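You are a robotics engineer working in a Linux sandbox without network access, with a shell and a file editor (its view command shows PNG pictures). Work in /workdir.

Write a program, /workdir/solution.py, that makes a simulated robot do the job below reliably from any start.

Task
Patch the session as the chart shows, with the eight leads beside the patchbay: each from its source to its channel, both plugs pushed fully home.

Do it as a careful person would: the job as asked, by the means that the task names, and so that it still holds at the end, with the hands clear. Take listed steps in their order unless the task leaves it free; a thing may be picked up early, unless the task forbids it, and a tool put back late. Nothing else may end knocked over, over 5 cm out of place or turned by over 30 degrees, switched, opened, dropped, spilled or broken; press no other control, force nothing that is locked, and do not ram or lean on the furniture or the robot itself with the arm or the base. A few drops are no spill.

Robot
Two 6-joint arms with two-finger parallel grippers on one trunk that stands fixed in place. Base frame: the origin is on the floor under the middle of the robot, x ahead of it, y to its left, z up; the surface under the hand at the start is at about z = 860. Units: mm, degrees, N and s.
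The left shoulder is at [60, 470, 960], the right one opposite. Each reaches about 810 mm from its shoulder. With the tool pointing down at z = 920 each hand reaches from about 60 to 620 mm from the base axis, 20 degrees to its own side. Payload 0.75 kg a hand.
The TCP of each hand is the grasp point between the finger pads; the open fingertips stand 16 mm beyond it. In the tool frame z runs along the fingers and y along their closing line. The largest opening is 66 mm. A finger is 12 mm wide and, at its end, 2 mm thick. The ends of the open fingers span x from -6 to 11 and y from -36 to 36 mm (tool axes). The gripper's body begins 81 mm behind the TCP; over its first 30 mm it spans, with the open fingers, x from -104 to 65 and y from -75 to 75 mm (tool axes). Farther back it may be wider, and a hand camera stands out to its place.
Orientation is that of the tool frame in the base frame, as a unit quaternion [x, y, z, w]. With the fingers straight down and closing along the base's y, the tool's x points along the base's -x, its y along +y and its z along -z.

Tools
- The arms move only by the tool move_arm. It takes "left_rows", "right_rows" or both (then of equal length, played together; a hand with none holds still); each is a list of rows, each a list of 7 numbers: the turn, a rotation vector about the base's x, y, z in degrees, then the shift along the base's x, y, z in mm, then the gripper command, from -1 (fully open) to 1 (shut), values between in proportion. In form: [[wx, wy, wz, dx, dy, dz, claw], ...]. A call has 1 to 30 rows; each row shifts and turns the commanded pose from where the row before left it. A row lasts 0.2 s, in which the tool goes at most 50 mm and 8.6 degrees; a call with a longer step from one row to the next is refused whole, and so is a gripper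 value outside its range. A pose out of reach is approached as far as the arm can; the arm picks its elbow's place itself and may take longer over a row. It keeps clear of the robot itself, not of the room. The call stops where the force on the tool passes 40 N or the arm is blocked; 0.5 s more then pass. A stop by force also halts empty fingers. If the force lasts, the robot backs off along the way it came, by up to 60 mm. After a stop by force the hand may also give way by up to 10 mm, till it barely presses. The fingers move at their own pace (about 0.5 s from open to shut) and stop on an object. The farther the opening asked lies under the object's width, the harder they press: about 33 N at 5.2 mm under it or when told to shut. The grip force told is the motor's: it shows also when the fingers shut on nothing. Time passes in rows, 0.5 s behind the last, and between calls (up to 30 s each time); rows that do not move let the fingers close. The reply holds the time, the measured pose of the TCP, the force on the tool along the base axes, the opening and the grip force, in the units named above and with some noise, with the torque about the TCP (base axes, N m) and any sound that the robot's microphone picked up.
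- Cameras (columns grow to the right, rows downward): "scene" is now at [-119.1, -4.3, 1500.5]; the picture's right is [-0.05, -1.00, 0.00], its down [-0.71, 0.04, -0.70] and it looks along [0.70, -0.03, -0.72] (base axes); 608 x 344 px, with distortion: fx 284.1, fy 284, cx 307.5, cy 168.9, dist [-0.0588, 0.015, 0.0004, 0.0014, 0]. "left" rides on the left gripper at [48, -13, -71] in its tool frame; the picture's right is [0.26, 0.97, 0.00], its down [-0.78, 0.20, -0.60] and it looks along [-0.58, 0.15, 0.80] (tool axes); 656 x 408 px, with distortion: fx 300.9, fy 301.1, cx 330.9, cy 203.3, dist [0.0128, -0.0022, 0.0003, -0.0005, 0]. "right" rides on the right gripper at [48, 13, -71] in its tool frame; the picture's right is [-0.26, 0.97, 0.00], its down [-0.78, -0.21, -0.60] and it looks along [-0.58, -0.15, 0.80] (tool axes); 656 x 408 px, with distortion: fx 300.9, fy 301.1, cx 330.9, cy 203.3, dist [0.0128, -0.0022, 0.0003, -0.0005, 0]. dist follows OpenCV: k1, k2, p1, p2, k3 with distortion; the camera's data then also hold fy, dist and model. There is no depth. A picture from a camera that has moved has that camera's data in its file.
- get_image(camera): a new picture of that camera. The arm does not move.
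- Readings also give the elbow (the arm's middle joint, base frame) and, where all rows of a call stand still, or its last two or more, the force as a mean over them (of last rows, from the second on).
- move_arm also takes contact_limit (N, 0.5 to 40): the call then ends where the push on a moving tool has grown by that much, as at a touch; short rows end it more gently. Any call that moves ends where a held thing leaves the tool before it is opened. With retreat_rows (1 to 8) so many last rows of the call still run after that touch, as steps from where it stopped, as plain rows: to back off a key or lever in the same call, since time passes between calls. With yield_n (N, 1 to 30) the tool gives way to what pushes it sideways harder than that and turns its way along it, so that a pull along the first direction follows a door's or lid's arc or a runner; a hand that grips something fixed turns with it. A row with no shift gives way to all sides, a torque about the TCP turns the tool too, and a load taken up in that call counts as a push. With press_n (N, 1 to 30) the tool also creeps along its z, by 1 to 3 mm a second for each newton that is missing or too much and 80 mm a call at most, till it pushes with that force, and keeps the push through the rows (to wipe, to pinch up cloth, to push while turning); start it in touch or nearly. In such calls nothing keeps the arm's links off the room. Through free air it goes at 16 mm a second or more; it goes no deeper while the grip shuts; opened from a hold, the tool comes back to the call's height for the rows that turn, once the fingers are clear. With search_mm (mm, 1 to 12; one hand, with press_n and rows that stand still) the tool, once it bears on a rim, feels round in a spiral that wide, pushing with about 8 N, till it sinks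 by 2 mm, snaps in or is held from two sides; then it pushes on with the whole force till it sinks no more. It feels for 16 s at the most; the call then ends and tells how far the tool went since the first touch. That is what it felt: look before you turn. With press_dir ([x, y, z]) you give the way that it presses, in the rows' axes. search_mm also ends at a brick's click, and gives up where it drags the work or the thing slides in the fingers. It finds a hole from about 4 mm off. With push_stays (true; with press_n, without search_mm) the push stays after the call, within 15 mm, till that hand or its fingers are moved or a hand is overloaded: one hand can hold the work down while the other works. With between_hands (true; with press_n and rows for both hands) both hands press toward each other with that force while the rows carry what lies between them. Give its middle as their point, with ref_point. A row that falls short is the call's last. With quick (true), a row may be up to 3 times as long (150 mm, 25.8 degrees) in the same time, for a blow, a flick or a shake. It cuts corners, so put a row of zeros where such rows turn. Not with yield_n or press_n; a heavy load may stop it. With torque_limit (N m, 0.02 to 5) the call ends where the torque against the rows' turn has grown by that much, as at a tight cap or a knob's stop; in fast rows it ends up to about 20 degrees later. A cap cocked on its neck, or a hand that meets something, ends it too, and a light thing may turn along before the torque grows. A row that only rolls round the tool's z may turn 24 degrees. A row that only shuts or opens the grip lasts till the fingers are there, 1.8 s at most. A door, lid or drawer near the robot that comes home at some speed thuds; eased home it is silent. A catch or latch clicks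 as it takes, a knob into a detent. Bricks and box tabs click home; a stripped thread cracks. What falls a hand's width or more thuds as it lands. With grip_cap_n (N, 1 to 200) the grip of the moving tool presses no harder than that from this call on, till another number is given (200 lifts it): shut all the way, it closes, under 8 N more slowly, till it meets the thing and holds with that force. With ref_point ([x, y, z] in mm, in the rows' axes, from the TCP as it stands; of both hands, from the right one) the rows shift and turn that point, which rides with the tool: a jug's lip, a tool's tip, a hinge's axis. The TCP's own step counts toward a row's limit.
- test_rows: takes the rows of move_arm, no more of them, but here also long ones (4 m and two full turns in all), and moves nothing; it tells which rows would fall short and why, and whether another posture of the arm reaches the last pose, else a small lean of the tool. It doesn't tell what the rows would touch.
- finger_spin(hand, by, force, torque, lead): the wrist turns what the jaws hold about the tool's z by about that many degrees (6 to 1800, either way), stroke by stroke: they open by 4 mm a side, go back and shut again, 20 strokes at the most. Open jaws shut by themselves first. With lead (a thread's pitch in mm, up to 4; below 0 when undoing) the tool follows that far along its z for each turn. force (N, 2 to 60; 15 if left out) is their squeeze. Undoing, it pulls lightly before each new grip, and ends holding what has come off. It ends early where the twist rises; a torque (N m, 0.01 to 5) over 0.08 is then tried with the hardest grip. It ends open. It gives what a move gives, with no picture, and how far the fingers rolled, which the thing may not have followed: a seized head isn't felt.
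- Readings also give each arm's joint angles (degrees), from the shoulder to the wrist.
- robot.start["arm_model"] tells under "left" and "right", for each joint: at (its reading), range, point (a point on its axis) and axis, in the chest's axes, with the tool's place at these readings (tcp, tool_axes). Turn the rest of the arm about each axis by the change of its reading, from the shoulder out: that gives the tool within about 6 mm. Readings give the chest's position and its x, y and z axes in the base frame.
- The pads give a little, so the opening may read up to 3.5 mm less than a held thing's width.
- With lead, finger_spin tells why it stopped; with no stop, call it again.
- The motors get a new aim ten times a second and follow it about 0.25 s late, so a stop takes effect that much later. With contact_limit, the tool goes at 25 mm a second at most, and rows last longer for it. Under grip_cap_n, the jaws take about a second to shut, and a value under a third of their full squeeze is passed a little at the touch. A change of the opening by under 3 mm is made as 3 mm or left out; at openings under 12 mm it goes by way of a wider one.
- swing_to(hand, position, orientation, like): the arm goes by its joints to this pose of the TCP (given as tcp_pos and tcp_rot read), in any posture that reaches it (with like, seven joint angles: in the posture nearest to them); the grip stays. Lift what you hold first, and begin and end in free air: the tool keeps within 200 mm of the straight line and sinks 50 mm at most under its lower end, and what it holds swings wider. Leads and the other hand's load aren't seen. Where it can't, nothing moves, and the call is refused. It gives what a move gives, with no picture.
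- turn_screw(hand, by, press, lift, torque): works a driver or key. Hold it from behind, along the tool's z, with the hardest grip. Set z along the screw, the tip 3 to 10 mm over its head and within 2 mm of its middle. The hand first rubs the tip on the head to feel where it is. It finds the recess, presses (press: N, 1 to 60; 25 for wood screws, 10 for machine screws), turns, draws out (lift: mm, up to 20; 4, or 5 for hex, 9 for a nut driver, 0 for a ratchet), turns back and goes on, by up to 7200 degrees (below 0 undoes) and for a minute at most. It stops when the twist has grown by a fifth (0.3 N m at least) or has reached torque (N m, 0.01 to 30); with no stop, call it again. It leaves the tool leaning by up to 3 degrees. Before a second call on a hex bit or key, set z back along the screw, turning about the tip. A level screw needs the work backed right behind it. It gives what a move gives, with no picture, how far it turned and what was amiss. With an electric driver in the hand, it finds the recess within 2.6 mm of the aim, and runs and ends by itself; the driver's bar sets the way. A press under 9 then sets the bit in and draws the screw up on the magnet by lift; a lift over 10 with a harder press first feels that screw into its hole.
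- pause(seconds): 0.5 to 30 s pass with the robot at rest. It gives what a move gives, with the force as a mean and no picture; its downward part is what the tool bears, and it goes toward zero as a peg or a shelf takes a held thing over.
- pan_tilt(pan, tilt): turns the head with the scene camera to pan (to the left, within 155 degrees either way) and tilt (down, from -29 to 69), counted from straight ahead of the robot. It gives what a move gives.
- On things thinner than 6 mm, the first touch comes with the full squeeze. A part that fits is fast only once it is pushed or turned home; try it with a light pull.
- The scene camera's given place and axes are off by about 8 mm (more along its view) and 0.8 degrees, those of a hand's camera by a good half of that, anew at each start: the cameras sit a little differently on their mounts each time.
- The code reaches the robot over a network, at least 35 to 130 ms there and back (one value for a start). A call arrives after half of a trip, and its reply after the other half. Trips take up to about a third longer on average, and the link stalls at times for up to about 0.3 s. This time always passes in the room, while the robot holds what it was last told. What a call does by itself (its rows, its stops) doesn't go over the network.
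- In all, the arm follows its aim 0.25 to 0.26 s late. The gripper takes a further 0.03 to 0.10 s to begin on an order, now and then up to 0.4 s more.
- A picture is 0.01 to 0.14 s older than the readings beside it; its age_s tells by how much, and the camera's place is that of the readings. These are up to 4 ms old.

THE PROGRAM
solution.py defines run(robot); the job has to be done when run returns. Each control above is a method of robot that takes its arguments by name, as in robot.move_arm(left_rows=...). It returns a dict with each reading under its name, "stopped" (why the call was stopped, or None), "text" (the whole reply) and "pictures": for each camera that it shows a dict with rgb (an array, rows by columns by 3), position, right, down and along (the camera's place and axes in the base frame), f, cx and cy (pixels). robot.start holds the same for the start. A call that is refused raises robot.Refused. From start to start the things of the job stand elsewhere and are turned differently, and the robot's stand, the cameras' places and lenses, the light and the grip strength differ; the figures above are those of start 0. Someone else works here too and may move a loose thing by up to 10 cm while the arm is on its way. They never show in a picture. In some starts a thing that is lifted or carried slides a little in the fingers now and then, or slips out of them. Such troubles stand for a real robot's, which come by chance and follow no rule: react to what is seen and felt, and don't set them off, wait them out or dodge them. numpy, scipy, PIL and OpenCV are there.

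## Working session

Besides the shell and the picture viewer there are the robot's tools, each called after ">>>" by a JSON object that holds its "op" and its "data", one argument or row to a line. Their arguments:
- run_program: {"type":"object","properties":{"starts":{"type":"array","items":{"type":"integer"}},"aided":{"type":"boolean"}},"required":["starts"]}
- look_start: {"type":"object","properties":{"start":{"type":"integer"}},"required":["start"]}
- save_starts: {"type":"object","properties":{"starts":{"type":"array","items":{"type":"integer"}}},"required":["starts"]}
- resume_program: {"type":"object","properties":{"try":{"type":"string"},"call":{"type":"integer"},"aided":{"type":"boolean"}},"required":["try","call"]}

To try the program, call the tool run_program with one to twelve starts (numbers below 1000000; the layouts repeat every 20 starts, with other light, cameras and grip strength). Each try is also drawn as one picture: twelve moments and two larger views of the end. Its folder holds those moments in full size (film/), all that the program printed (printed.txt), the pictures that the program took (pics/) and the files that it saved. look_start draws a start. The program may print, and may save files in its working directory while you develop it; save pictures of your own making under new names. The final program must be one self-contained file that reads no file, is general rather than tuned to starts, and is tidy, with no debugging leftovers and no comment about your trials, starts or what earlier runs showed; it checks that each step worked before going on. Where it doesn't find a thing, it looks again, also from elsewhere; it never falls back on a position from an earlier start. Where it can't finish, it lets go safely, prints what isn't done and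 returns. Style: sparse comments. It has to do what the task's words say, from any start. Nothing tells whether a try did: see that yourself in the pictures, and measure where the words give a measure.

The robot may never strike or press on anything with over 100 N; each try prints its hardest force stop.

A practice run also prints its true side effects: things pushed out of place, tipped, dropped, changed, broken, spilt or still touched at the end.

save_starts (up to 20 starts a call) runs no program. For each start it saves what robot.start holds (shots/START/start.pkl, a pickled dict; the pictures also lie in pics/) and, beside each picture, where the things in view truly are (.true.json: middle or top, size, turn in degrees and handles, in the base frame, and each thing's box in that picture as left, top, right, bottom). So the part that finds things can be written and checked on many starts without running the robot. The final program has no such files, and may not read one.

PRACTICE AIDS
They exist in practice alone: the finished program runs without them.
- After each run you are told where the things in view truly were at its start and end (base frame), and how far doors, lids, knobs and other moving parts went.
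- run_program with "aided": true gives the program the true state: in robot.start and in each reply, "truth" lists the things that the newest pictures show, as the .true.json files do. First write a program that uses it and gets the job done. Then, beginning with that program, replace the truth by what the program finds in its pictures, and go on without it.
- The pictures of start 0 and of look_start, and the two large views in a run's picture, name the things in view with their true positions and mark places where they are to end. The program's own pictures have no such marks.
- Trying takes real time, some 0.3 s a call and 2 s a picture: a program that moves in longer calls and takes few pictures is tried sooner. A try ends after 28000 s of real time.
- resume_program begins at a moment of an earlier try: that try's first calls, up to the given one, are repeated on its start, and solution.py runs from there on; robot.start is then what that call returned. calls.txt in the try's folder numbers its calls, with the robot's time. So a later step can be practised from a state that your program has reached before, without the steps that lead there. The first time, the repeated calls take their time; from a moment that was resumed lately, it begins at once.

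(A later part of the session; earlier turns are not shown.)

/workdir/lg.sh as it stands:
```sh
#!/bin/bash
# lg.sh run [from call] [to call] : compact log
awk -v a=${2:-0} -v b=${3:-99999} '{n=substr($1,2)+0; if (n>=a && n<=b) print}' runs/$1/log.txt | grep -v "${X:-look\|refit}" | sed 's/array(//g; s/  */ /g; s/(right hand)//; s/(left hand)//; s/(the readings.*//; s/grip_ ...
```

View /workdir/v/a.png

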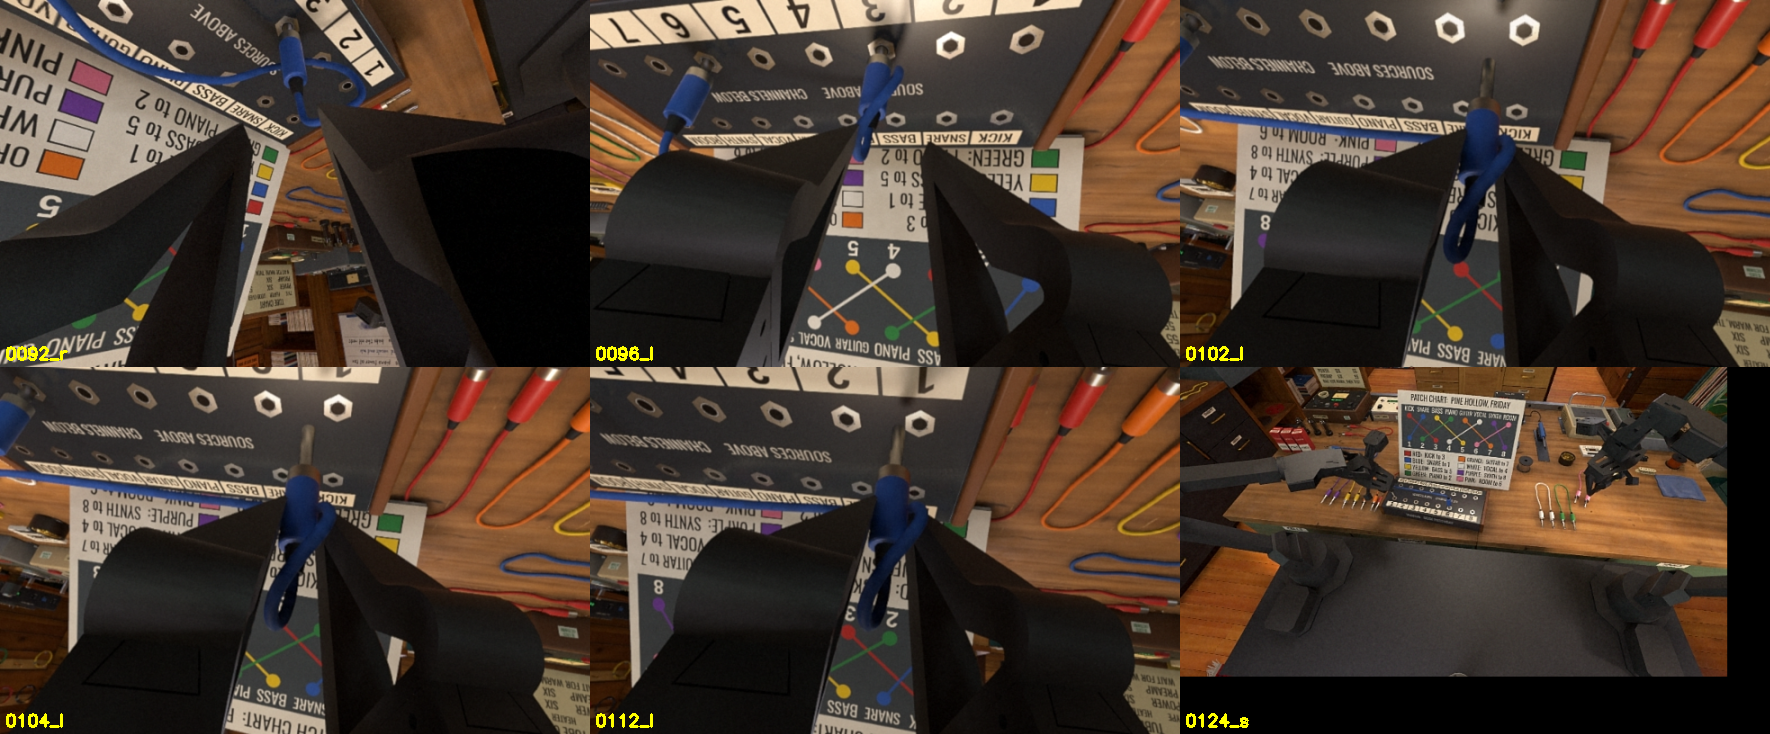

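```bash
cd /workdir; X="look\|refit\|tight\|route\|grasp\|pivot\|picked" W=150 ./lg.sh 016_start13 20 400 | grep -v "T (" | cut -c1-140
```

```text
[20 33] mv r 4 [ 375.4 -525.4 1020.4] F [-9.5 2.1 -3.9] gap 66.0 0.2 
[21 33] plugs blue [([ 24., -246., -43.]), -177, 0, 0.55)]
[21 33] plugs green [([ 13., -397., -43.]), -179, 0, 0.63), ([ 13., -361., -43.]), -179, 0, 0.53)]
[21 33] plugs pink [([ 87., -479., -43.]), 161, 0, 0.5), ([ 99., -445., -43.]), 161, 0, 0.49)]
[21 33] order (orange, yellow, red, purple, blue, white, green, pink) {1: s1s2s3s4c1c2c3c4c5, -1: s1s2s3s4s5s6s7s8c1c2c3c4c5c6c7c8}
[21 33] == point start
[22 33] bay [ 366.4 -101.1 910. ] -2.0 0.84 0.85
[23 40] mv l 6 [363.5 224.2 936.4] F [ 2. -0.9 3.9] gap 66.0 0.0 
[24 40] plugs orange [([ -3., 315., -43.]), 178, 0, 0.62), ([ -4., 279., -43.]), 178, 0, 0.56)]
[25 42] mv l 7 [375.8 226.7 889.5] F [ 2.3 -1.5 4.3] gap 30.1 0.0 
[26 43] mv l 2 [372.7 225.6 876.9] F [ 5.4 -2.5 11.2] gap 30.1 0.1 
[27 44] mv l 1 [372.8 226.2 876.6] F [ 5.5 -1. 9.5] gap 11.8 33.3 
[28 46] mv l 4 [379. 226.6 948. ] F [-1.4 0.2 -5.7] gap 11.8 33.2 
[29 46] held [ 4.8 0.3 13. ] angle 79.23 side 0.67 q 0.53 tip [-46.6 318.9 25.1] [([-18, 318, 29], 90), ([-24, 270, -42], 90)]
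[29 46] == point orange {}
[30 50] mv l 17 [368.1 140.9 917.2] F [ 2.4 -2.1 3.2] gap 11.8 32.8 
[31 53] mv l 9 {cap: 10} [368.6 114.3 932.4] F [ 8.3 -8.9 1.2] gap 12.7 9.8 
[32 54] mv l 5 {cap: 200} [366.7 123.5 975.8] F [-0.7 1.2 -5.9] gap 11.8 33.1 
[33 54] held [ 3.5 0.4 13. ] angle 32.88 side 1.48 q 0.54 tip [ 0. 180.8 11.2] [([-7, 204, 45], 32), ([-40, 257, -42], 83)]
[34 60] mv l 22 [324.6 -24.8 988.6] F [-2.9 4.3 0.7] gap 11.8 33.2 
[35 60] held [ 2.5 0.4 14.9] angle 36.98 side -0.39 q 0.46 tip [-41. 66. 18.8] [([-39, 65, 59], 3), ([-6, 260, -36], 75)]
[36 61] mv l 2 [328.8 -28.4 980. ] F [ 7.6 -11.8 -0.2] gap 11.8 33.2 
[38 63] mv l 1 [328.2 -26.7 971.3] F [ 2.4 -3.4 3.1] gap 11.8 32.9 
[40 64] mv l 2 [328.3 -28.3 964.5] F [ 0.3 -0.1 6.3] gap 11.8 32.6 
[42 66] mv l 3 [329.1 -30.6 955.2] F [-4. 9.9 8.3] gap 11.8 32.9 
[43 67] mv l 1 [329.2 -30.9 955.3] F [-6.9 13.2 -4.2] gap 11.8 33.5 
[44 68] mv l 1 [329.6 -32.3 956.2] F [-3.9 8.7 -1.4] gap 23.9 0.0 
[45 69] mv l 2 [324. -21.1 980.8] F [ 7. -12.2 0.5] gap 23.9 0.1 
[46 72] mv l 6 {contact_limit: 7} [ 304.8 8.2 1027.3] F [ 6.8 -10.8 1.1] gap 23.9 0.0 
[47 72] standing orange (C, 3) [-1. 0.9 19.4] [ 1.4 -1.4] q 0.49 ([331.0, -38.0, 934.0], 1)
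[47 72] == point orange {c3: or19}
[48 75] mv l 9 [ 366.3 160.4 1018.7] F [-11.4 10.6 -5.1] gap 66.0 0.1 
[49 75] plugs orange [([ -0., 247., -36.]), 108, -13, 0.57)]
[50 78] mv l 4 [367.5 140.7 938.3] F [ 1.2 -1.9 3.8] gap 66.0 0.0 
[51 78] plugs orange [([ 1., 248., -34.]), 108, -15, 0.61)]
[52 81] mv l 5 [369. 145.8 896.9] F [ 10.2 -12.6 -1.3] gap 30.1 0.1 
[53 82] mv l 2 [367.8 148.5 888.6] F [ 0.6 -4.5 7.3] gap 30.1 0.2 
[54 83] mv l 1 [367.9 149.1 888.5] F [ 4.7 -5.6 6.6] gap 12.4 33.2 
[55 84] mv l 3 [371.3 140. 946.1] F [ 0.1 1.4 -5.6] gap 12.4 33.2 
[56 84] held [ 6.1 0.3 13.8] angle 54.57 side -0.13 q 0.48 tip [-10.8 286.9 11.8] [([-31, 58, 27], 1), ([-1, 254, 25], 72)]
[56 84] == point orange {c3: or19}
[57 90] mv l 25 [361.8 141.9 922.4] F [ 1.8 -1.4 3.8] gap 12.7 33.7 
[58 93] mv l 9 {cap: 10} [365.7 112.9 930.4] F [-8.8 12.6 -1.5] gap 12.4 9.4 
[59 94] mv l 5 {cap: 200} [364.8 122.5 974.5] F [-0.7 -1.2 -5.8] gap 11.8 32.4 
[60 94] held [ 6.1 0.4 13.2] angle 27.66 side 1.67 q 0.54 tip [ 0.4 182.2 8.6] [([-30, 58, 27], 1), ([-1, 205, 45], 27)]
[61 100] mv l 24 [ 334.2 -109.4 992.9] F [-8.9 17.3 -4.3] gap 11.8 33.3 
[62 100] held [ 5.4 0.3 13.7] angle 28.77 side 0.26 q 0.47 tip [-29.2 -17.1 21.4] [([-31, 55, 27], 1), ([-28, -18, 62], 2)]
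[63 102] mv l 2 [ 326.9 -108.2 977.9] F [ 10.7 -22.1 3.1] gap 11.8 33.1 
[65 103] mv l 1 [ 331.4 -107.6 976.8] F [ 8.2 -18.6 3.6] gap 11.8 33.1 
[67 104] mv l 1 [ 327.5 -108. 968.9] F [ 3.8 -6.5 0.6] gap 11.8 32.5 
[69 106] mv l 1 [ 328. -107.2 969.8] F [-0.9 -0.1 -5.2] gap 11.8 33.4 
[71 107] mv l 1 [ 329.8 -107.6 973.2] F [-0.9 0.8 -4.5] gap 11.8 32.7 
[73 108] mv l 2 [ 329.9 -108.3 963.4] F [ 9. -21.8 2.5] gap 11.8 32.8 
[75 110] mv l 2 [ 330.5 -108. 958.7] F [ 3. -9.4 15.7] gap 11.8 33.1 
[76 111] mv l 1 [ 330.5 -108.1 958.5] F [ 2.2 -4.1 3. ] gap 11.8 32.3 
[77 112] mv l 1 [ 330.3 -108.1 958.3] F [ 3. -6.3 3.1] gap 23.6 0.1 
[78 113] mv l 2 [ 324. -101. 979.7] F [ 9.2 -19. 2.7] gap 23.9 0.2 
[79 116] mv l 6 {contact_limit: 7} [ 312.2 -74. 1026.8] F [ 9.8 -19.8 1.5] gap 23.6 0.2 
[80 116] standing orange (C, 5) [-0.7 -1.1 18.7] [1.3 1.8] q 0.28 ([329.0, -115.0, 936.0], 2)
[80 116] == point orange {c3: or19, c5: or19}
[81 118] mv l 2 [ 315.8 -59. 1048.2] F [ -1.3 15.9 -13.8] gap 23.2 0.1 
[82 119] mv l 8 [ 317.6 -11.1 1028.1] F [-2.9 6.9 -3.8] gap 23.9 0.0 stopped in row 4 : the force on the tool passed its limit at 40 N 
[82 119] TROUBLE the arm was stopped
[83 119] bay [ 366.4 -101.6 910. ] -2.0 0.76 0.77
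[83 119] == point orange {c3: or19, c5: or19}
[84 120] mv l 2 [ 309.5 -9.8 1050.5] F [-3.3 6.6 -6. ] gap 23.9 0.0 
[85 122] mv l 7 [ 319.3 261.8 1096.7] F [ 7.5 -6.2 4.7] gap 23.9 0.1 
[86 126] mv r 16 [ 330. -141.7 999.6] F [0.8 1.3 4.3] gap 27.9 0.0 
[87 126] standing orange (C, 5) [-1.4 -0.3 20.9] [1.2 0.1] q 0.57 ([329.0, -114.0, 937.0], 1)
[88 128] mv r 3 [ 329. -122.1 974.5] F [ 0.7 -0.2 4. ] gap 27.9 0.0 
[89 129] mv r 1 [ 328.3 -116.8 964.9] F [1.3 0.3 3.6] gap 27.9 0.1 
[90 130] mv r 1 [ 328.9 -116.8 964.1] F [-0.2 -1.3 3.7] gap 11.8 32.9 
[91 131] mv r 2 [ 327.8 -116.3 1001.4] F [ 0.5 -0.4 -6.2] gap 11.8 32.9 
[92 132] mv r 3 [ 329.2 -189.8 997.6] F [5.1 6. 0.5] gap 11.8 32.5 
[93 132] held [ 5.1 -0.1 10.3] angle 26.63 side -0.59 q 0.56 tip [-29.1 -91.7 24.2] [([-39, 61, 28], 2), ([-36, -87, 61], 2)]
[94 134] mv r 2 [ 327.6 -193.8 985.3] F [0. 1.6 4.1] gap 11.8 33.0 
[96 135] mv r 1 [ 327.2 -191.6 977.2] F [ 2.3 -1. 3.9] gap 11.8 33.2 
[98 137] mv r 2 [ 328.7 -192.8 964.1] F [0. 0.6 4.9] gap 11.8 33.1 
[100 138] mv r 2 [ 329. -192.9 955.3] F [1. 3.5 9.9] gap 11.8 32.8 
[101 139] mv r 1 [ 329.2 -193.1 955.3] F [-1. 1.8 4.7] gap 11.8 32.7 
[102 140] mv r 1 [ 330.2 -194.2 953.9] F [1.1 1.9 4.4] gap 23.9 0.1 
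[103 141] mv r 2 [ 327. -209.5 983.2] F [-0.1 1.2 -5.6] gap 23.9 0.0 
[104 144] mv r 7 {contact_limit: 7} [ 318.2 -231.7 1038.3] F [ 0.7 1. -5.7] gap 23.9 0.2 
[105 144] standing orange (C, 7) [ 0.4 0.2 10.8] [-1.3 -0.2] q 0.5 ([329.0, -191.0, 928.0], 1)
[105 144] == point orange {c3: or19, c7: or11}
[106 147] mv r 7 [331.9 -65.2 999. ] F [1.1 0. 3.9] gap 27.9 0.0 
[107 147] standing orange (C, 3) [ 1. -1.2 20.9] [-1.2 1.3] q 0.6 ([332.0, -39.0, 937.0], 2)
[108 148] mv r 3 [331.9 -49.8 971.9] F [-2.8 -3.1 1.6] gap 27.9 0.1 
[109 149] mv r 1 [332.4 -39.5 967.2] F [-6.4 -9.6 -1.6] gap 27.9 0.1 
[110 150] mv r 1 [333.5 -42.1 964.4] F [ 8.3 11.3 0. ] gap 27.9 0.0 
[111 151] mv r 1 [332.4 -42.5 964.2] F [ 1.9 3.9 -0.7] gap 11.8 33.1 
[112 152] mv r 2 [ 333.6 -43.8 1001.8] F [ 0.3 -0.2 -6.5] gap 11.8 33.2 
[113 154] mv r 4 [ 390.3 -118.3 999.4] F [-0.4 -0.5 -0.1] gap 11.8 33.0 
[114 154] held [ 3.1 -0.3 11.2] angle 27.88 side 0.64 q 0.54 tip [ 28.9 -17.8 25.9] [([23, -11, 63], 1), ([-36, -89, 19], 1)]
[115 156] mv r 2 [ 391.6 -118.6 983.8] F [0.6 1.1 5.2] gap 11.8 33.0 
[117 157] mv r 1 [ 390.1 -120. 978.4] F [1.1 1.6 4. ] gap 11.8 33.0 
[119 158] mv r 2 [ 391.7 -120.1 965.3] F [0.3 1.4 3.3] gap 11.8 33.0 
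[121 160] mv r 2 [ 391.4 -120.3 955.8] F [-1.5 -1.9 7.8] gap 11.8 32.8 
[122 161] mv r 1 [ 391.4 -120.3 955.8] F [-2. -1.7 5.1] gap 11.8 33.1 
[123 162] mv r 1 [ 391.2 -119.5 955.7] F [0.6 0.1 3.7] gap 23.6 0.0 
[124 163] mv r 2 [ 391.7 -133.7 982.6] F [-0.5 0.5 -6. ] gap 23.6 0.0 
[125 166] mv r 7 {contact_limit: 7} [ 388.9 -162.7 1039. ] F [ 0. 0.9 -6.1] gap 23.6 0.0 
[126 166] standing orange (S, 5) [ 0.3 0. 11.6] [-1. -0.2] q 0.48 ([390.0, -116.0, 928.0], 1)
[126 166] == point orange {c7: or11, s5: or12}
[127 168] mv r 2 [ 387.8 -140. 1002.3] F [1.7 0.5 3.8] gap 27.6 0.1 
[128 168] standing orange (S, 5) [ 0.4 0.5 10.9] [-1. -1.2] q 0.46 ([390.0, -116.0, 928.0], 1)
[129 169] mv r 3 [ 390.6 -123.8 989.4] F [-0.4 -0.7 2.5] gap 27.6 0.2 
[130 170] mv r 1 [ 390.3 -114.8 981.6] F [-7. -7.6 -2.6] gap 27.6 0.1 
[131 171] mv r 1 [ 390.2 -114.5 981.6] F [-8. -7.7 0.7] gap 6.2 33.0 
[131 171] closed at [-0.9 1.3 3.9] gap 6.2
[132 172] mv r 2 [ 392. -113.5 979.6] F [ 1.9 0.4 26.8] gap 6.2 33.0 
[133 172] pushed [ 0.4 2.5 13.4] 12 [0. 0. 0.] False
[134 174] mv r 6 [ 391.5 -113.8 979.5] F [-8.2 -8.5 16.5] gap 6.2 33.0 
[135 174] pushed [-0. 2.4 13.3] 10 [-0.3 -1.8 0. ] True
[136 177] mv r 6 [ 390.6 -115.3 970.5] F [-0.4 -1.3 19.7] gap 6.2 33.1 
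[137 177] pushed [-0.9 0.8 4.4] 18 [-0.3 -3.4 0. ] True
[138 178] mv r 2 [ 390.9 -115.5 968.6] F [ 2.6 5.4 30.7] gap 6.2 33.0 snap 
[139 178] pushed [-0.6 0.6 2.5] 26 [ 0.4 -4. 0. ] False
[139 178] felt 2.46 True [ 2.6 5.4 30.7]
[140 179] mv r 1 [ 390.9 -115.4 968.6] F [-7.8 -6.2 0.5] gap 6.2 32.3 
[141 180] mv r 1 [ 391. -116.1 966.1] F [-7. -5.5 0.1] gap 24.2 0.0 
[142 181] mv r 2 [ 391. -123.8 986.7] F [ 1.9 1.7 -5.1] gap 24.2 0.0 
[143 184] mv r 6 {contact_limit: 7} [ 388.1 -153.7 1038.8] F [-0.1 1.4 -5.2] gap 24.2 0.1 
[144 184] standing orange (S, 5) [-0.2 -0.2 -1. ] [ 0.2 -0.4] q 0.47 ([390.0, -116.0, 916.0], 1)
[144 184] == point orange {c7: or11, s5: or0}
[145 186] mv r 5 [ 322.7 -213.7 1003.4] F [1.6 0.1 4.5] gap 28.2 0.1 
[146 186] standing orange (C, 7) [ 0. 0.4 11.2] [ 0.1 -1.1] q 0.48 ([329.0, -190.0, 928.0], 0)
[147 188] mv r 2 [ 326.6 -198.8 989.9] F [-1.6 -2.2 2.1] gap 28.2 0.1 
[148 189] mv r 1 [ 328.6 -190.1 980.6] F [-6.2 -6.6 -1.5] gap 28.2 0.1 
[149 190] mv r 1 [ 329.7 -189.1 980.9] F [-4.9 -5.9 -0.2] gap 6.2 32.5 
[149 190] closed at [0.5 1.9 3.8] gap 6.2
[150 191] mv r 2 [ 330.3 -189.2 968.7] F [ 1.2 1. 18.8] gap 6.2 33.0 snap 
[151 191] pushed [0.5 1.8 3.1] 12 [0. 0. 0.] False
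[151 191] felt 3.1 True [ 1.2 1. 18.8]
[152 192] mv r 1 [ 330.4 -189.2 968.7] F [-0.4 -2.1 7.5] gap 6.2 33.1 
[153 193] mv r 1 [ 331.3 -189.3 968.6] F [ 0.7 -0.6 3.5] gap 24.2 0.1 
[154 194] mv r 1 [ 328. -196.7 983.5] F [ 0. 0.1 -5.5] gap 24.2 0.0 
[155 197] mv r 7 {contact_limit: 7} [ 321. -222.8 1039. ] F [-0.1 0.9 -6.9] gap 24.2 0.0 
[156 197] standing orange (C, 7) [ 0.2 0.3 -0.4] [-0.5 -2. ] q 0.5 ([329.0, -190.0, 916.0], 1)
[156 197] == point orange {c7: or0, s5: or0}
[157 197] bay [ 366.3 -100.9 910. ] -2.0 0.8 0.82
[158 199] mv r 2 [ 317.1 -232.3 1061.8] F [ 0.5 1.6 -6.4] gap 24.2 0.1 
[159 202] mv r 7 [ 305.2 -442.1 1081.5] F [-6.5 -0.4 -5.3] gap 24.2 0.1 
[160 204] mv l 8 [347.3 318.5 929.6] F [ 1.3 -0.7 4. ] gap 66.0 0.0 
[161 204] plugs yellow [([ -2., 404., -43.]), -179, 0, 0.59), ([ -1., 368., -43.]), -180, 0, 0.52)]
[162 206] mv l 7 [371.8 313.8 887.6] F [ 2.7 -0.1 3.6] gap 30.1 0.2 
[163 208] mv l 2 [370.5 313.5 876.8] F [ 0.2 0.1 14. ] gap 30.1 0.7 
[164 209] mv l 1 [370.8 316.1 876.8] F [ 1.9 1.3 13.1] gap 11.8 32.9 
[165 210] mv l 4 [376.7 315.5 947.2] F [-2.2 0.2 -6.9] gap 11.8 33.2 
[166 210] held [ 4.7 0.4 13. ] angle 79.67 side 1.03 q 0.58 tip [-45.1 406.2 26.5] [([-10, 408, 30], 91), ([-15, 363, -41], 90)]
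[166 210] == point yellow {c7: or0, s5: or0}
[167 215] mv l 17 [365.9 141.6 909.8] F [ 0.4 -1.5 3.9] gap 11.8 33.7 
[168 217] mv l 9 {cap: 10} [366.3 111.3 931.2] F [ 9.6 -10.4 0.7] gap 12.7 8.7 
[169 219] mv l 5 {cap: 200} [364.8 120.7 976. ] F [ 0.2 0.8 -6.7] gap 11.8 33.1 
[170 219] held [ 3.8 0.3 13. ] angle 29.32 side 1.53 q 0.54 tip [ 0.5 181.4 11.5] [([0, 203, 46], 28), ([-32, 347, -40], 82)]
[171 224] mv l 21 [387.2 -30.5 988.4] F [ 0.3 -0.5 3.1] gap 11.8 33.2 
[172 224] held [ 3.1 0.3 13.2] angle 29.38 side 0.09 q 0.52 tip [25.8 61. 18.9] [([28, 60, 58], 1), ([5, 270, -40], 82)]
[173 225] mv l 1 [389.3 -31.5 977.3] F [ 10.6 -15.5 2.5] gap 11.8 33.4 
[175 227] mv l 1 [388.7 -31.5 974.1] F [ 10.7 -14. 1.8] gap 11.8 33.1 
[177 228] mv l 2 [388.7 -32.2 964.2] F [ 1.5 -3.6 4.5] gap 11.8 32.8 
[179 230] mv l 3 [388.9 -32. 956.3] F [ 2.9 -6.8 13.8] gap 11.8 33.1 
[180 231] mv l 1 [389. -31.9 956.2] F [ 2.4 -2.5 5.1] gap 11.8 33.0 
[181 232] mv l 1 [389.2 -32.1 956.2] F [ 3.3 -4.4 2.8] gap 23.9 0.1 
[182 233] mv l 2 [383.1 -21.8 980.1] F [ 8. -13.3 0.1] gap 23.9 0.0 
[183 236] mv l 6 {contact_limit: 7} [ 365.1 0.6 1032.3] F [ 8.6 -12.6 3.1] gap 23.9 0.1 
[184 236] standing yellow (S, 3) [-0.4 0. 18.1] [ 0.8 -0.6] q 0.46 ([391.0, -39.0, 935.0], 1)
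[184 236] == point yellow {c7: or0, s5: or0, s3: ye18}
[185 238] mv l 8 [ 381.6 161.7 1021.4] F [-11.6 11.4 -6.5] gap 66.0 0.0 
[186 238] plugs yellow [([ 11., 260., -39.]), 116, -10, 0.6)]
[187 240] mv l 3 [375.7 163.4 937.8] F [ 1.7 -1.6 4. ] gap 66.0 0.1 
[188 240] plugs yellow [([ 11., 259., -38.]), 116, -11, 0.64)]
[189 243] mv l 6 [381.1 159.9 894.4] F [ 1.3 -1.5 4.5] gap 30.1 0.0 
[190 244] mv l 2 [377.5 163.8 879. ] F [ 1.7 -2.7 4.7] gap 30.1 0.1 
[191 245] mv l 1 [377.4 163.8 878.2] F [ 4. -6.4 5.4] gap 12.4 32.8 
[192 246] mv l 4 [381.4 154.7 944.8] F [ 0.2 0.8 -5.7] gap 12.4 33.7 
[193 246] held [ 4.2 -0.2 7.6] angle 72.18 side -0.31 q 0.45 tip [ -6.7 296. 26.6] [([31, 56, 27], 1), ([9, 261, 27], 83)]
[193 246] == point yellow {c7: or0, s5: or0, s3: ye18}
[194 252] mv l 24 [361.2 144. 913.1] F [ 2.4 -2.2 3.9] gap 11.8 33.5 
[195 255] mv l 9 {cap: 10} [364.8 110. 924.4] F [ 7.8 -9.1 1.9] gap 12.7 9.8 
[196 256] mv l 5 {cap: 200} [362.7 119.8 967.2] F [-1.1 0.1 -6.6] gap 11.8 33.4 
[197 256] held [4.6 0.2 7.7] angle 25.95 side 1.35 q 0.54 tip [ -0.9 182.5 6.5] [([32, 56, 27], 1), ([-2, 202, 41], 25)]
[198 263] mv l 26 [ 330.3 -111.1 985.4] F [-4.5 9.5 -0.8] gap 11.8 33.0 
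[199 263] held [3.9 0. 8. ] angle 27.41 side 0.28 q 0.56 tip [-33.4 -17.4 19.8] [([31, 54, 27], 1), ([-30, -21, 59], 2)]
[200 264] mv l 2 [ 331.1 -107.6 971.1] F [ 10.4 -22.1 3.5] gap 11.8 32.9 
[202 266] mv l 1 [ 330.7 -109.1 971.5] F [ 8.9 -17.4 4.1] gap 11.8 32.9 
[204 267] mv l 3 [ 330.1 -109. 956. ] F [ 10.1 -21.9 2.1] gap 11.8 33.2 
[206 269] mv l 2 [ 330.7 -109. 952.5] F [ 5.7 -11.2 14.9] gap 11.8 33.5 
[207 270] mv l 1 [ 330.7 -108.9 952.4] F [ 7.3 -15.9 7.3] gap 11.8 32.8 
[208 271] mv l 1 [ 330.5 -108.2 952. ] F [-0.1 -2.5 1.3] gap 23.6 0.0 
[209 272] mv l 2 [325.9 -98. 978.4] F [ 7.2 -18.1 2.2] gap 23.9 0.0 
[210 275] mv l 7 {contact_limit: 7} [ 314.4 -70.7 1032.8] F [ 7.8 -18.3 4.3] gap 23.9 0.0 
[211 275] standing yellow (C, 5) [-0.3 0.1 18.1] [ 0.3 -0.3] q 0.47 ([330.0, -114.0, 935.0], 1)
[211 275] == point yellow {c7: or0, s5: or0, s3: ye18, c5: ye18}
[212 276] mv l 2 [318.8 -86.3 996. ] F [-5.2 10.2 -0.7] gap 27.9 0.1 
[213 276] standing yellow (C, 5) [-0.5 0.4 18.9] [ 0.8 -0.9] q 0.53 ([330.0, -114.0, 935.0], 1)
[214 278] mv l 3 [ 328.6 -103.9 993. ] F [-10.3 19.6 -3.7] gap 27.9 0.1 
[215 279] mv l 1 [ 332.3 -109.7 985.5] F [ 1.2 -2.9 4.9] gap 27.9 0.1 
[216 280] mv l 1 [ 331.4 -108.9 980. ] F [-8.2 20.6 -4.9] gap 27.9 0.0 
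[217 281] mv l 1 [ 331.5 -110.1 978.4] F [ 8. -16.2 0.5] gap 27.9 0.2 
[218 282] mv l 1 [ 331.5 -110.1 978.7] F [ 12. -23.1 3.1] gap 11.8 32.9 
[218 282] closed at [ 0.3 -1. -0.4] gap 11.8
[219 283] mv l 2 [ 331.6 -109. 970. ] F [ 3.1 -7.1 13.8] gap 11.8 33.1 
[220 283] pushed [-0.1 1.2 9.7] 12 [0. 0. 0.] False
[221 284] mv l 2 [ 331.9 -110.7 969.3] F [ 2.5 -4.8 26.9] gap 11.8 33.7 
[222 284] pushed [0.1 0.1 9.3] 12 [ 0.1 -0.9 0. ] False
[223 286] mv l 6 [ 331.5 -110.2 969.1] F [ 2.2 -7.4 19.4] gap 11.8 32.8 
[224 286] pushed [-0.3 0.4 9. ] 13 [ 0. -0.9 0. ] True
[225 288] mv l 6 [ 331.9 -109.6 960.7] F [ 2.3 -5.4 22.4] gap 11.8 32.9 
[226 288] pushed [0.1 0.8 0.3] 20 [ 0.2 -1.2 0. ] True
[227 290] mv l 2 [ 331.5 -110. 954.5] F [ 1.1 -0.2 31.2] gap 11.8 32.9 
[228 290] pushed [-0.5 0.6 -6. ] 28 [ 0.2 -1.8 0. ] False
[229 291] mv l 2 [ 331.7 -109.9 952.5] F [ 2.8 -4. 36.8] gap 11.8 33.8 
[230 291] pushed [-0.4 0.5 -7.9] 32 [ 0.6 -2.2 0. ] False
[231 293] mv l 3 [ 331.8 -109.8 951.9] F [ 0. -0.8 35.9] gap 11.8 32.9 
[232 293] pushed [-0.4 0.5 -8.5] 33 [ 0.8 -2.5 0. ] False
[232 293] felt -8.52 False [ 0. -0.8 35.9]
[233 294] mv l 2 [ 331.4 -109.7 952.8] F [-4.7 8.6 0.2] gap 11.8 32.8 
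[234 295] mv l 1 [ 331.3 -109.7 952.5] F [-1.7 6.7 0.3] gap 23.9 0.0 
[235 296] mv l 2 [326.4 -98.7 974.4] F [ 9.3 -19.5 3.1] gap 23.9 0.1 
[236 300] mv l 7 {contact_limit: 7} [ 314.2 -72.1 1032.9] F [ 7.9 -17.1 3.2] gap 23.9 0.1 
[237 300] standing yellow (C, 5) [ 0.1 -0.8 1.9] [-1.3 1.1] q 0.44 ([330.0, -114.0, 920.0], 0)
[238 301] mv l 2 [320.3 -86.4 997.9] F [ 1.1 -1.1 4.3] gap 27.9 0.0 
[239 301] standing yellow (C, 5) [-0.1 -0.8 2.1] [-1.1 0.9] q 0.47 ([330.0, -114.0, 920.0], 0)
[240 303] mv l 4 [ 328.7 -103.4 947.9] F [-8.2 17.1 -1.4] gap 27.9 0.1 
[241 304] mv l 1 [ 331.5 -109.5 939.5] F [-8.3 17.8 -2.6] gap 27.9 0.0 
[242 305] mv l 1 [ 331.8 -110.2 938.8] F [-10. 20.2 0. ] gap 11.8 33.4 
[243 306] mv l 2 [ 330.6 -109.6 942.9] F [-10.9 22.7 -23.6] gap 11.8 32.8 
[243 306] TROUBLE the plug doesnt go home
[244 307] mv l 1 {cap: 200} [ 330.5 -109.5 943. ] F [-10.2 19. -22.7] gap 11.8 33.2 
[245 308] mv l 2 [ 333. -113.5 1029.4] F [ 3.7 -8.6 -0.9] gap 11.8 33.0 
[246 308] bay [364.8 -99.6 910. ] -2.0 0.8 0.78
[246 308] == point yellow {c7: or0, s5: or0, s3: ye18}
[247 311] mv l 6 [ 330.6 -108.6 999.3] F [-6.4 22.6 -6. ] gap 11.8 32.9 
[248 311] held [ 3.9 0.2 11.2] angle 27.68 side -1.0 q 0.5 tip [-25.1 -21.1 30.1] [([30, 56, 28], 1), ([-29, -21, 71], 5)]
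[249 312] mv l 3 [ 330.8 -107.3 975.9] F [ 5.3 -17.7 4.6] gap 11.8 33.0 
[251 314] mv l 1 [ 327. -107.3 965.8] F [ 10.1 -25.3 3.5] gap 11.8 32.8 
[253 315] mv l 1 [ 328.7 -107. 960.6] F [ 8.5 -23.9 2.7] gap 11.8 33.3 
[255 316] mv l 2 [ 328.8 -107. 956.3] F [ 6.8 -16.6 9.9] gap 11.8 33.0 
[256 317] mv l 1 [ 328.6 -106.9 956.3] F [ 4.8 -13. -1.4] gap 11.8 33.2 
[257 318] mv l 1 [ 327.8 -106.5 955.9] F [-1.5 4.9 -4.7] gap 23.6 0.0 
[258 320] mv l 2 [319.1 -98.8 983.7] F [-2.8 12.1 -4.7] gap 23.9 0.2 
[259 321] mv l 6 {contact_limit: 7} [315.6 -97.7 990. ] F [-2.3 6.5 0.7] gap 23.9 0.1 stopped in row 2 : the force on the tool changed by as
[259 321] SNAG 0
[260 323] mv l 9 [ 285.7 -134.1 982.8] F [ 9.3 -17.9 0.5] gap 23.6 0.0 
[261 324] mv l 2 [ 282.2 -132.6 1002.2] F [ 11.4 -15. -3.5] gap 23.6 0.1 
[262 327] mv l 6 {contact_limit: 7} [ 251.5 -122.6 1056.1] F [ 8.4 -14. 1.3] gap 23.9 0.0 
[263 327] standing yellow (C, 5) [ 1.1 0.3 17.9] [-1.6 -1. ] q 0.45 ([329.0, -112.0, 935.0], 1)
[263 327] == point yellow {c7: or0, s5: or0, s3: ye18, c5: ye18}
[264 330] mv l 9 [311.1 -92.6 995. ] F [ 7.4 -22. 3.6] gap 27.9 0.0 
[265 330] standing yellow (C, 5) [ 0.2 0.8 19.3] [-0.1 -1.6] q 0.47 ([329.0, -112.0, 935.0], 1)
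[266 332] mv l 3 [ 326.7 -102.2 997.6] F [-9. 20.2 -4.9] gap 27.9 0.0 
[267 333] mv l 2 [ 332.3 -108.6 983.1] F [-8.1 21.3 -4.6] gap 27.9 0.1 
[268 334] mv l 1 [ 332.6 -109.2 983.4] F [-9.6 21.5 0.4] gap 6.5 33.4 
[268 334] closed at [ 1.4 -1.5 3.4] gap 6.5
[269 335] mv l 2 [ 331.4 -109.7 974.9] F [ 5.7 -13.6 16.3] gap 6.2 32.8 
[270 335] pushed [ 0.9 -0.7 14. ] 12 [0. 0. 0.] False
[271 336] mv l 2 [ 331.4 -109.2 974.4] F [ 5.5 -10.7 20.1] gap 6.2 32.7 
[272 336] pushed [ 0.9 -0.1 13.6] 12 [-0.7 0.5 0. ] False
[273 338] mv l 6 [ 331. -108.9 963.4] F [ 5.2 -16.3 18.4] gap 6.2 32.6 snap 
[274 338] pushed [0.5 0.2 2.6] 17 [-1.3 0.5 0. ] True
[274 338] felt 2.64 True [ 5.2 -16.3 18.4]
[275 340] mv l 1 [ 330.8 -108.8 963.3] F [ 7.3 -20.2 5.3] gap 6.2 32.8 
[276 345] mv l 1 [ 332.1 -107.8 960.5] F [ 5.1 -15.1 2.2] gap 24.2 0.1 
[277 346] mv l 2 [ 325.6 -102.3 974.4] F [ 6.9 -17.1 0.9] gap 24.2 0.1 
[278 350] mv l 7 {contact_limit: 7} [ 305.4 -80.8 1033.5] F [ 7.3 -15.7 2.6] gap 24.2 0.1 
[279 350] standing yellow (C, 5) [ 0.2 -0.4 -1. ] [-0.9 -0.3] q 0.43 ([328.0, -113.0, 916.0], 0)
[279 350] == point yellow {c7: or0, s5: or0, s3: ye18, c5: ye0}
[280 352] mv l 6 [371.5 -23.8 996.1] F [ 7.8 -17.7 2.8] gap 28.2 0.1 
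[281 352] standing yellow (S, 3) [-0.7 -1.5 19.3] [1.2 1.5] q 0.51 ([390.0, -39.0, 936.0], 1)
[282 354] mv l 3 [383.8 -31.2 998.5] F [-9.5 16.4 -4.2] gap 28.2 0.2 
[283 355] mv l 2 [390.1 -35.4 984.2] F [-9.6 15.6 -2.6] gap 28.2 0.0 
[284 356] mv l 1 [390.9 -35.6 984.4] F [-10.4 17.9 0.5] gap 6.2 32.8 
[284 356] closed at [-0.8 -0.5 4.3] gap 6.2
[285 357] mv l 2 [392.6 -34.5 982.2] F [ 2.6 -7.1 22.7] gap 6.2 32.9 
[286 357] pushed [ 0.5 0.1 21.2] 12 [0. 0. 0.] False
[287 358] mv l 2 [392.5 -34.6 982.2] F [ 0.3 0.5 25.3] gap 6.2 32.8 
[288 358] pushed [ 0.5 0. 21.2] 12 [-0.4 -0.1 0. ] False
[289 360] mv l 6 [390.5 -33.9 974.2] F [ 2.2 -7.3 17.8] gap 6.2 33.1 
[290 360] pushed [-1.5 0.7 13. ] 15 [-0.7 -0.1 0. ] True
[291 361] mv l 2 [391.3 -34.8 972. ] F [ 2.3 -5.7 28.9] gap 6.5 32.8 
[292 361] pushed [-0.9 -0.2 10.8] 15 [ 0.3 -0.6 0. ] False
[293 363] mv l 2 [391.4 -35. 971.5] F [-0.4 -2.9 30.3] gap 6.2 33.4 
[294 363] pushed [-0.8 -0.3 10.5] 15 [ 0.9 -0.5 0. ] False
[295 365] mv l 6 [391.1 -34.6 971.5] F [-0.1 -5.2 19.7] gap 6.2 33.4 
[296 365] pushed [-0.8 -0. 10.3] 12 [ 1.5 -0.3 0. ] True
[297 367] mv l 6 [391.4 -34.8 971.3] F [-1.7 -1.9 27.8] gap 6.2 32.7 
[298 367] pushed [-0.7 -0.3 10.1] 20 [ 2. -0.2 0. ] True
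[299 369] mv l 6 [391.5 -34.8 971.2] F [ 0.4 -7.5 29.8] gap 6.2 32.9 
[300 369] pushed [-0.6 -0.2 10. ] 20 [ 2.5 -0. 0. ] True
[300 369] felt 10.01 False [ 0.4 -7.5 29.8]
[301 370] mv l 2 [391.3 -34.2 971.1] F [ 3.3 -9.2 0.8] gap 6.2 33.2 
[302 372] mv l 1 [391.6 -34.2 971.6] F [ 6.4 -12. 1. ] gap 24.2 0.2 
[303 372] mv l 1 [388.1 -32.4 978.9] F [ 9.4 -16.3 1.4] gap 24.2 0.0 
[304 374] mv l 7 {contact_limit: 7} [382.8 -31.2 990.7] F [-2.8 3.6 1.3] gap 24.2 0.1 stopped in row 2 : the force on the tool changed by as
[304 374] SNAG 0
[305 377] mv l 9 [388.8 -45.1 981.3] F [ 7.2 11. 3.8] gap 23.9 5.3 
[306 379] mv l 3 [339.1 -79.5 987.8] F [ -7.6 20.6 -15.5] gap 26.7 7.6 
[307 380] mv l 7 {contact_limit: 7} [341.1 -77.9 987.4] F [-0.3 1. 0.6] gap 24.8 1.2 stopped in row 2 : the force on the tool changed by as 
[307 380] SNAG 45
[307 380] SNAG -45
[308 384] mv l 19 [ 340.8 -80.4 1008.5] F [ 10.2 -11.9 -1.4] gap 24.5 0.1 
[309 385] mv l 1 [ 339. -78.5 1022.4] F [ 8. -11.2 -1.2] gap 24.5 0.0 
[310 388] mv l 5 {contact_limit: 7} [ 317.7 -64.3 1066.3] F [ 9.4 -11.3 -1.1] gap 24.5 0.0 
[311 388] standing yellow (S, 3) [ 0. -0. 11.9] [-0. 0.] q 0.0 ([346.0, -82.0, 927.0], 0)
[311 388] TROUBLE the plug doesnt go home
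[312 388] bay [ 324.9 -146.4 910. ] 2.0 0.79 -0.04
[313 393] mv l 15 [ 257.2 415. 1125.6] F [ 4.8 -2. 4.1] gap 66.0 0.0 
[314 394] mv r 6 [ 260.1 -415.9 1113.4] F [ 2.2 -0.2 -3.6] gap 66.0 0.0 
[315 394] bay [ 324.9 -146.2 910. ] 2.0 0.77
[317 397] mv l 7 [ 278.6 157.3 1043.8] F [-6.3 8.4 -4.9] gap 66.0 0.1 
[318 397] mount [-2. 1.6 0.3]
[319 401] mv l 14 [ 300.6 15.1 1044.1] F [-8.6 18.7 -9.2] gap 66.0 0.1 
[321 405] mv l 15 [ 280.9 143.2 1017.2] F [ 5.2 -9.7 2.4] gap 66.0 0.0 
[322 405] plugs red [([ 30., 249., -43.]), 179, 0, 0.54), ([ 30., 278., -43.]), 180, 0, 0.53)]
[323 411] mv l 4 [ 329.6 295.8 1019.2] F [ 9.1 -6.2 1.4] gap 66.0 0.0 
[324 411] plugs red [([ 24., 278., -43.]), 177, 0, 0.54), ([ 24., 248., -43.]), 177, 0, 0.53)]
[324 411] plugs purple [([141., 495., -43.]), -169, 0, 0.55), ([134., 531., -43.]), -169, 0, 0.53)]
[326 415] mv r 3 [ 299.3 -446.3 1044.5] F [-7.7 -0.3 -3.6] gap 66.0 0.0 
[327 415] mount [-0.4 2.3 -4.1]
[328 419] mv r 14 [ 305.4 -312. 1042.5] F [-6.1 -4.8 -4.7] gap 66.0 0.0 
[330 423] mv r 15 [ 357.1 -415. 1020.2] F [-9.8 -1. -4.5] gap 66.0 0.1 
[331 423] plugs green [([ 28., -316., -43.]), 177, 0, 0.67), ([ 25., -352., -43.]), 177, 0, 0.6)]
[331 423] plugs white [([ 2., -272., -43.]), -179, 0, 0.57), ([ 1., -237., -43.]), -180, 0, 0.52)]
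[332 428] mv r 4 [ 364.4 -564.6 1018.4] F [-8.7 3. -3.2] gap 66.0 0.1 
[333 428] plugs green [([ 30., -320., -43.]), 176, 0, 0.49)]
[333 428] plugs white [([ 5., -277., -41.]), -5, 9, 0.49)]
[333 428] plugs pink [([ 110., -410., -43.]), 157, 0, 0.51), ([ 96., -442., -43.]), 157, 0, 0.5)]
[333 428] == point yellow {c7: or0, s5: or0, s3: ye8, c5: ye0}
[334 434] mv l 16 [345. -50.9 983.3] F [ 12.6 -16.9 2.8] gap 27.9 0.1 
[335 434] standing yellow (S, 3) [-0. 0.9 11. ] [ 0.3 -1.5] q 0.51 ([346.0, -82.0, 927.0], 0)
[336 436] mv l 3 [345.6 -71.3 988.4] F [-9.6 17.6 -4.1] gap 27.9 0.0 
[337 436] mv l 1 [346.8 -75.5 977.9] F [ 2.6 -2.4 5. ] gap 27.9 0.0 
[338 438] mv l 1 [347.7 -75. 977.7] F [0.8 0.4 5.8] gap 2.2 33.4 
[338 438] closed at [0.8 0.6 5.8] gap 2.2
[339 439] mv l 2 [348. -75.5 977.7] F [ 4. -0.8 27.3] gap 2.2 32.8 
[340 439] pushed [ 0.9 2.7 17.1] 12 [0. 0. 0.] False
[341 441] mv l 6 [348. -75.4 977.7] F [ 2.3 -3.4 18.2] gap 2.2 32.8 
[342 441] pushed [ 0.7 2.9 17.3] 9 [-0.6 -1.9 0. ] True
[343 443] mv l 6 [348.3 -75.7 977.7] F [ 0.8 1.5 28.2] gap 2.2 32.9 
[344 443] pushed [ 0.8 2.7 17.3] 17 [-1.1 -3.9 0. ] True
[345 445] mv l 6 [348.3 -75.7 977.7] F [-3.8 8.1 26.2] gap 2.2 33.4 
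[346 445] pushed [ 0.8 2.7 17.2] 17 [-1.7 -4. 0. ] True
[347 448] mv l 6 [348.3 -75.6 977.6] F [-0.6 4.8 26.9] gap 2.2 32.7 
[348 448] pushed [ 0.8 2.7 17.2] 17 [-2.2 -4. 0. ] True
[349 450] mv l 6 [348.3 -75.6 977.6] F [ 4.6 -4.6 29.7] gap 2.2 32.9 
[350 450] pushed [ 0.8 2.7 17.2] 18 [-2.8 -4. 0. ] True
[351 452] mv l 6 [348.3 -75.5 977.6] F [ 4.3 -4.1 27.7] gap 2.2 33.4 
[352 452] pushed [ 0.9 2.8 17.2] 16 [-3.4 -4. 0. ] True
[353 455] mv l 6 [348.3 -75.5 977.6] F [ 3.6 -4. 25.9] gap 2.2 33.5 
[354 455] pushed [ 0.8 2.8 17.2] 15 [-4. -4. 0.] True
[354 455] felt 17.18 False [ 3.6 -4. 25.9]
[355 456] mv l 2 [347.9 -74.5 977.4] F [ 9.2 -16.7 3.7] gap 2.2 32.6 
[356 457] mv l 1 [350.2 -73. 977.3] F [ 6.5 -12.1 1.9] gap 24.2 0.0 
[357 458] mv l 1 [350.4 -69.1 981.3] F [ 9.5 -16. 0.2] gap 24.2 0.0 
[358 462] mv l 7 {contact_limit: 7} [ 350.4 -41.7 1042.2] F [ 2.1 -2.8 3.5] gap 24.2 0.1 stopped in row 7 : the force on the tool changed by
[358 462] SNAG 0
[358 462] SNAG 45
[359 465] mv l 11 [400.2 -58.8 992.5] F [ 7.2 -16.1 -0.1] gap 24.2 0.0 
[360 466] mv l 2 [ 402.7 -52.4 1011.9] F [-0.9 -0.3 -6.2] gap 24.2 0.1 
[361 467] mv l 6 {contact_limit: 7} [ 402.8 -51.2 1019.6] F [-3. 5.6 1.6] gap 24.2 0.0 stopped in row 2 : the force on the tool changed by a
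[361 467] SNAG -45
[361 467] SNAG 60
[362 472] mv l 19 [ 414.8 -53.1 1009.9] F [ 5.6 -16.6 0. ] gap 24.2 0.1 
[363 472] mv l 1 [ 412.1 -46.1 1027.2] F [ 4.8 -14.7 -1.4] gap 24.2 0.1 
[364 475] mv l 5 {contact_limit: 7} [ 412.9 -23.5 1070.7] F [ 5. -14.7 0.8] gap 24.2 0.0 
[365 475] standing yellow (S, 3) [-0. -0. 22.3] [0. 0.] q 0.0 ([346.0, -83.0, 926.0], 1)
[365 475] TROUBLE the plug doesnt go home
[366 475] bay [ 324.9 -146.6 910. ] 2.0 0.78 0.78
[366 475] == point yellow {c7: or0, s5: or0, s3: ye15, c5: ye0}
[367 478] mv l 10 [336.7 -52.3 989. ] F [ 8.9 -17. 3.2] gap 28.2 0.0 
[368 478] standing yellow (S, 3) [-0.3 -0.4 10.9] [-0. 0.1] q 0.46 ([346.0, -83.0, 926.0], 1)
[369 480] mv l 3 [342. -73.9 993.3] F [-8.4 14.9 -3.5] gap 28.2 0.0 
[370 481] mv l 2 [349.7 -77.4 977.5] F [-4.4 8.7 0.2] gap 28.2 0.1 
[371 482] mv l 1 [345.9 -76.8 972.1] F [ 2.5 -2.9 3.4] gap 28.2 0.2 
[372 483] mv l 1 [348.5 -77.2 974.7] F [-8.7 16. -3.1] gap 28.2 0.1 
[373 484] mv l 1 [347.7 -77.3 975.1] F [-8.2 12.8 0.3] gap 6.2 32.7 
[373 484] closed at [-0.3 0.3 3.9] gap 6.2
[374 485] mv l 2 [347.5 -77.8 974.8] F [ 1.8 -1.5 23.4] gap 6.2 33.0 
[375 485] pushed [ 0.6 -1. 12.3] 12 [0. 0. 0.] False
[376 486] mv l 2 [347.4 -77.6 974.6] F [ 4. -9.2 25. ] gap 6.2 32.8 
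[377 486] pushed [-0. -0.5 13. ] 12 [-0.4 0.7 0. ] False
[378 489] mv l 6 [347.3 -77.2 974.3] F [ 0.7 -2.2 15.4] gap 6.2 32.9 
[379 489] pushed [-0.3 0.2 12.8] 13 [-0.4 1.1 0. ] True
[380 491] mv l 6 [346.7 -76.6 963.6] F [ 6.8 -15.6 23.7] gap 6.2 32.5 snap 
[381 491] pushed [-0.3 0.6 2.4] 21 [-0.2 1. 0. ] True
[381 491] felt 2.43 True [ 6.8 -15.6 23.7]
[382 492] mv l 2 [346.5 -76.2 963.6] F [-2.2 3.3 -0.2] gap 6.2 32.8 
[383 493] mv l 1 [348.4 -75.7 963.2] F [ 6.7 -12.7 1.3] gap 24.2 0.1 
[384 494] mv l 1 [345.5 -69.4 976. ] F [ 9.6 -15.9 2.1] gap 24.2 0.1 
[385 498] mv l 7 {contact_limit: 7} [ 331.8 -42.3 1033.5] F [ 7.9 -16.6 2.5] gap 24.2 0.1 
[386 498] standing yellow (S, 3) [-0.6 -0.9 -1.6] [-1.3 0.8] q 0.48 ([346.0, -82.0, 916.0], 1)
[386 498] == point yellow {c7: or0, s5: or0, s3: ye0, c5: ye0}
[387 498] bay [ 324.9 -146.5 910. ] 2.0 0.78 0.78
[388 502] mv l 12 [304.5 146.7 935.5] F [ 0.5 -0.9 3.4] gap 66.0 0.1 
[389 502] plugs red [([ 31., 250., -43.]), 180, 0, 0.59), ([ 31., 280., -43.]), 179, 0, 0.54)]
[390 504] mv l 7 [338.2 149.7 887.1] F [ 0.4 -3.3 3.6] gap 30.1 0.1 
[391 505] mv l 1 [340.7 147.9 877.4] F [-0.5 -1.2 12.8] gap 30.4 1.3 
[392 506] mv l 1 [342.1 151.4 877.1] F [-2.7 1.5 13.8] gap 11.8 32.7 
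[393 508] mv l 4 [336.1 150. 945.4] F [-0.1 -0.1 -6. ] gap 11.8 32.8 
[394 508] held [ 6.1 0.3 11.7] angle 99.05 side 0.66 q 0.46 tip [-24.6 283. 25.6] [([8, 284, 27], 90), ([13, 249, -41], 89)]
[394 508] == point red {c7: or0, s5: or0, s3: ye0, c5: ye0}
[395 512] mv l 16 [311.9 98.8 905.2] F [ 2.1 -2.7 3.8] gap 11.8 33.2 
[396 515] mv l 10 {cap: 10} [312.5 68.1 929.5] F [ 6.5 -10.8 1.3] gap 12.7 10.0 
[397 517] mv l 5 {cap: 200} [311.5 79.8 973.4] F [-0.7 0.7 -6. ] gap 11.8 33.5 
[398 517] held [ 3.5 0.5 12.5] angle 31.19 side 1.12 q 0.61 tip [ 0.9 183.3 10.5] [([-3, 205, 43], 30), ([15, 216, -40], 82)]
[399 522] mv l 22 [338.8 3.5 989.7] F [ 5.8 -9. 1.9] gap 11.8 32.9 
[400 522] held [ 3.1 0.3 12.7] angle 31.37 side -0.02 q 0.53 tip [ 25.4 138.2 21.2] [([23, 136, 60], 2), ([50, 212, -40], 82)]
```

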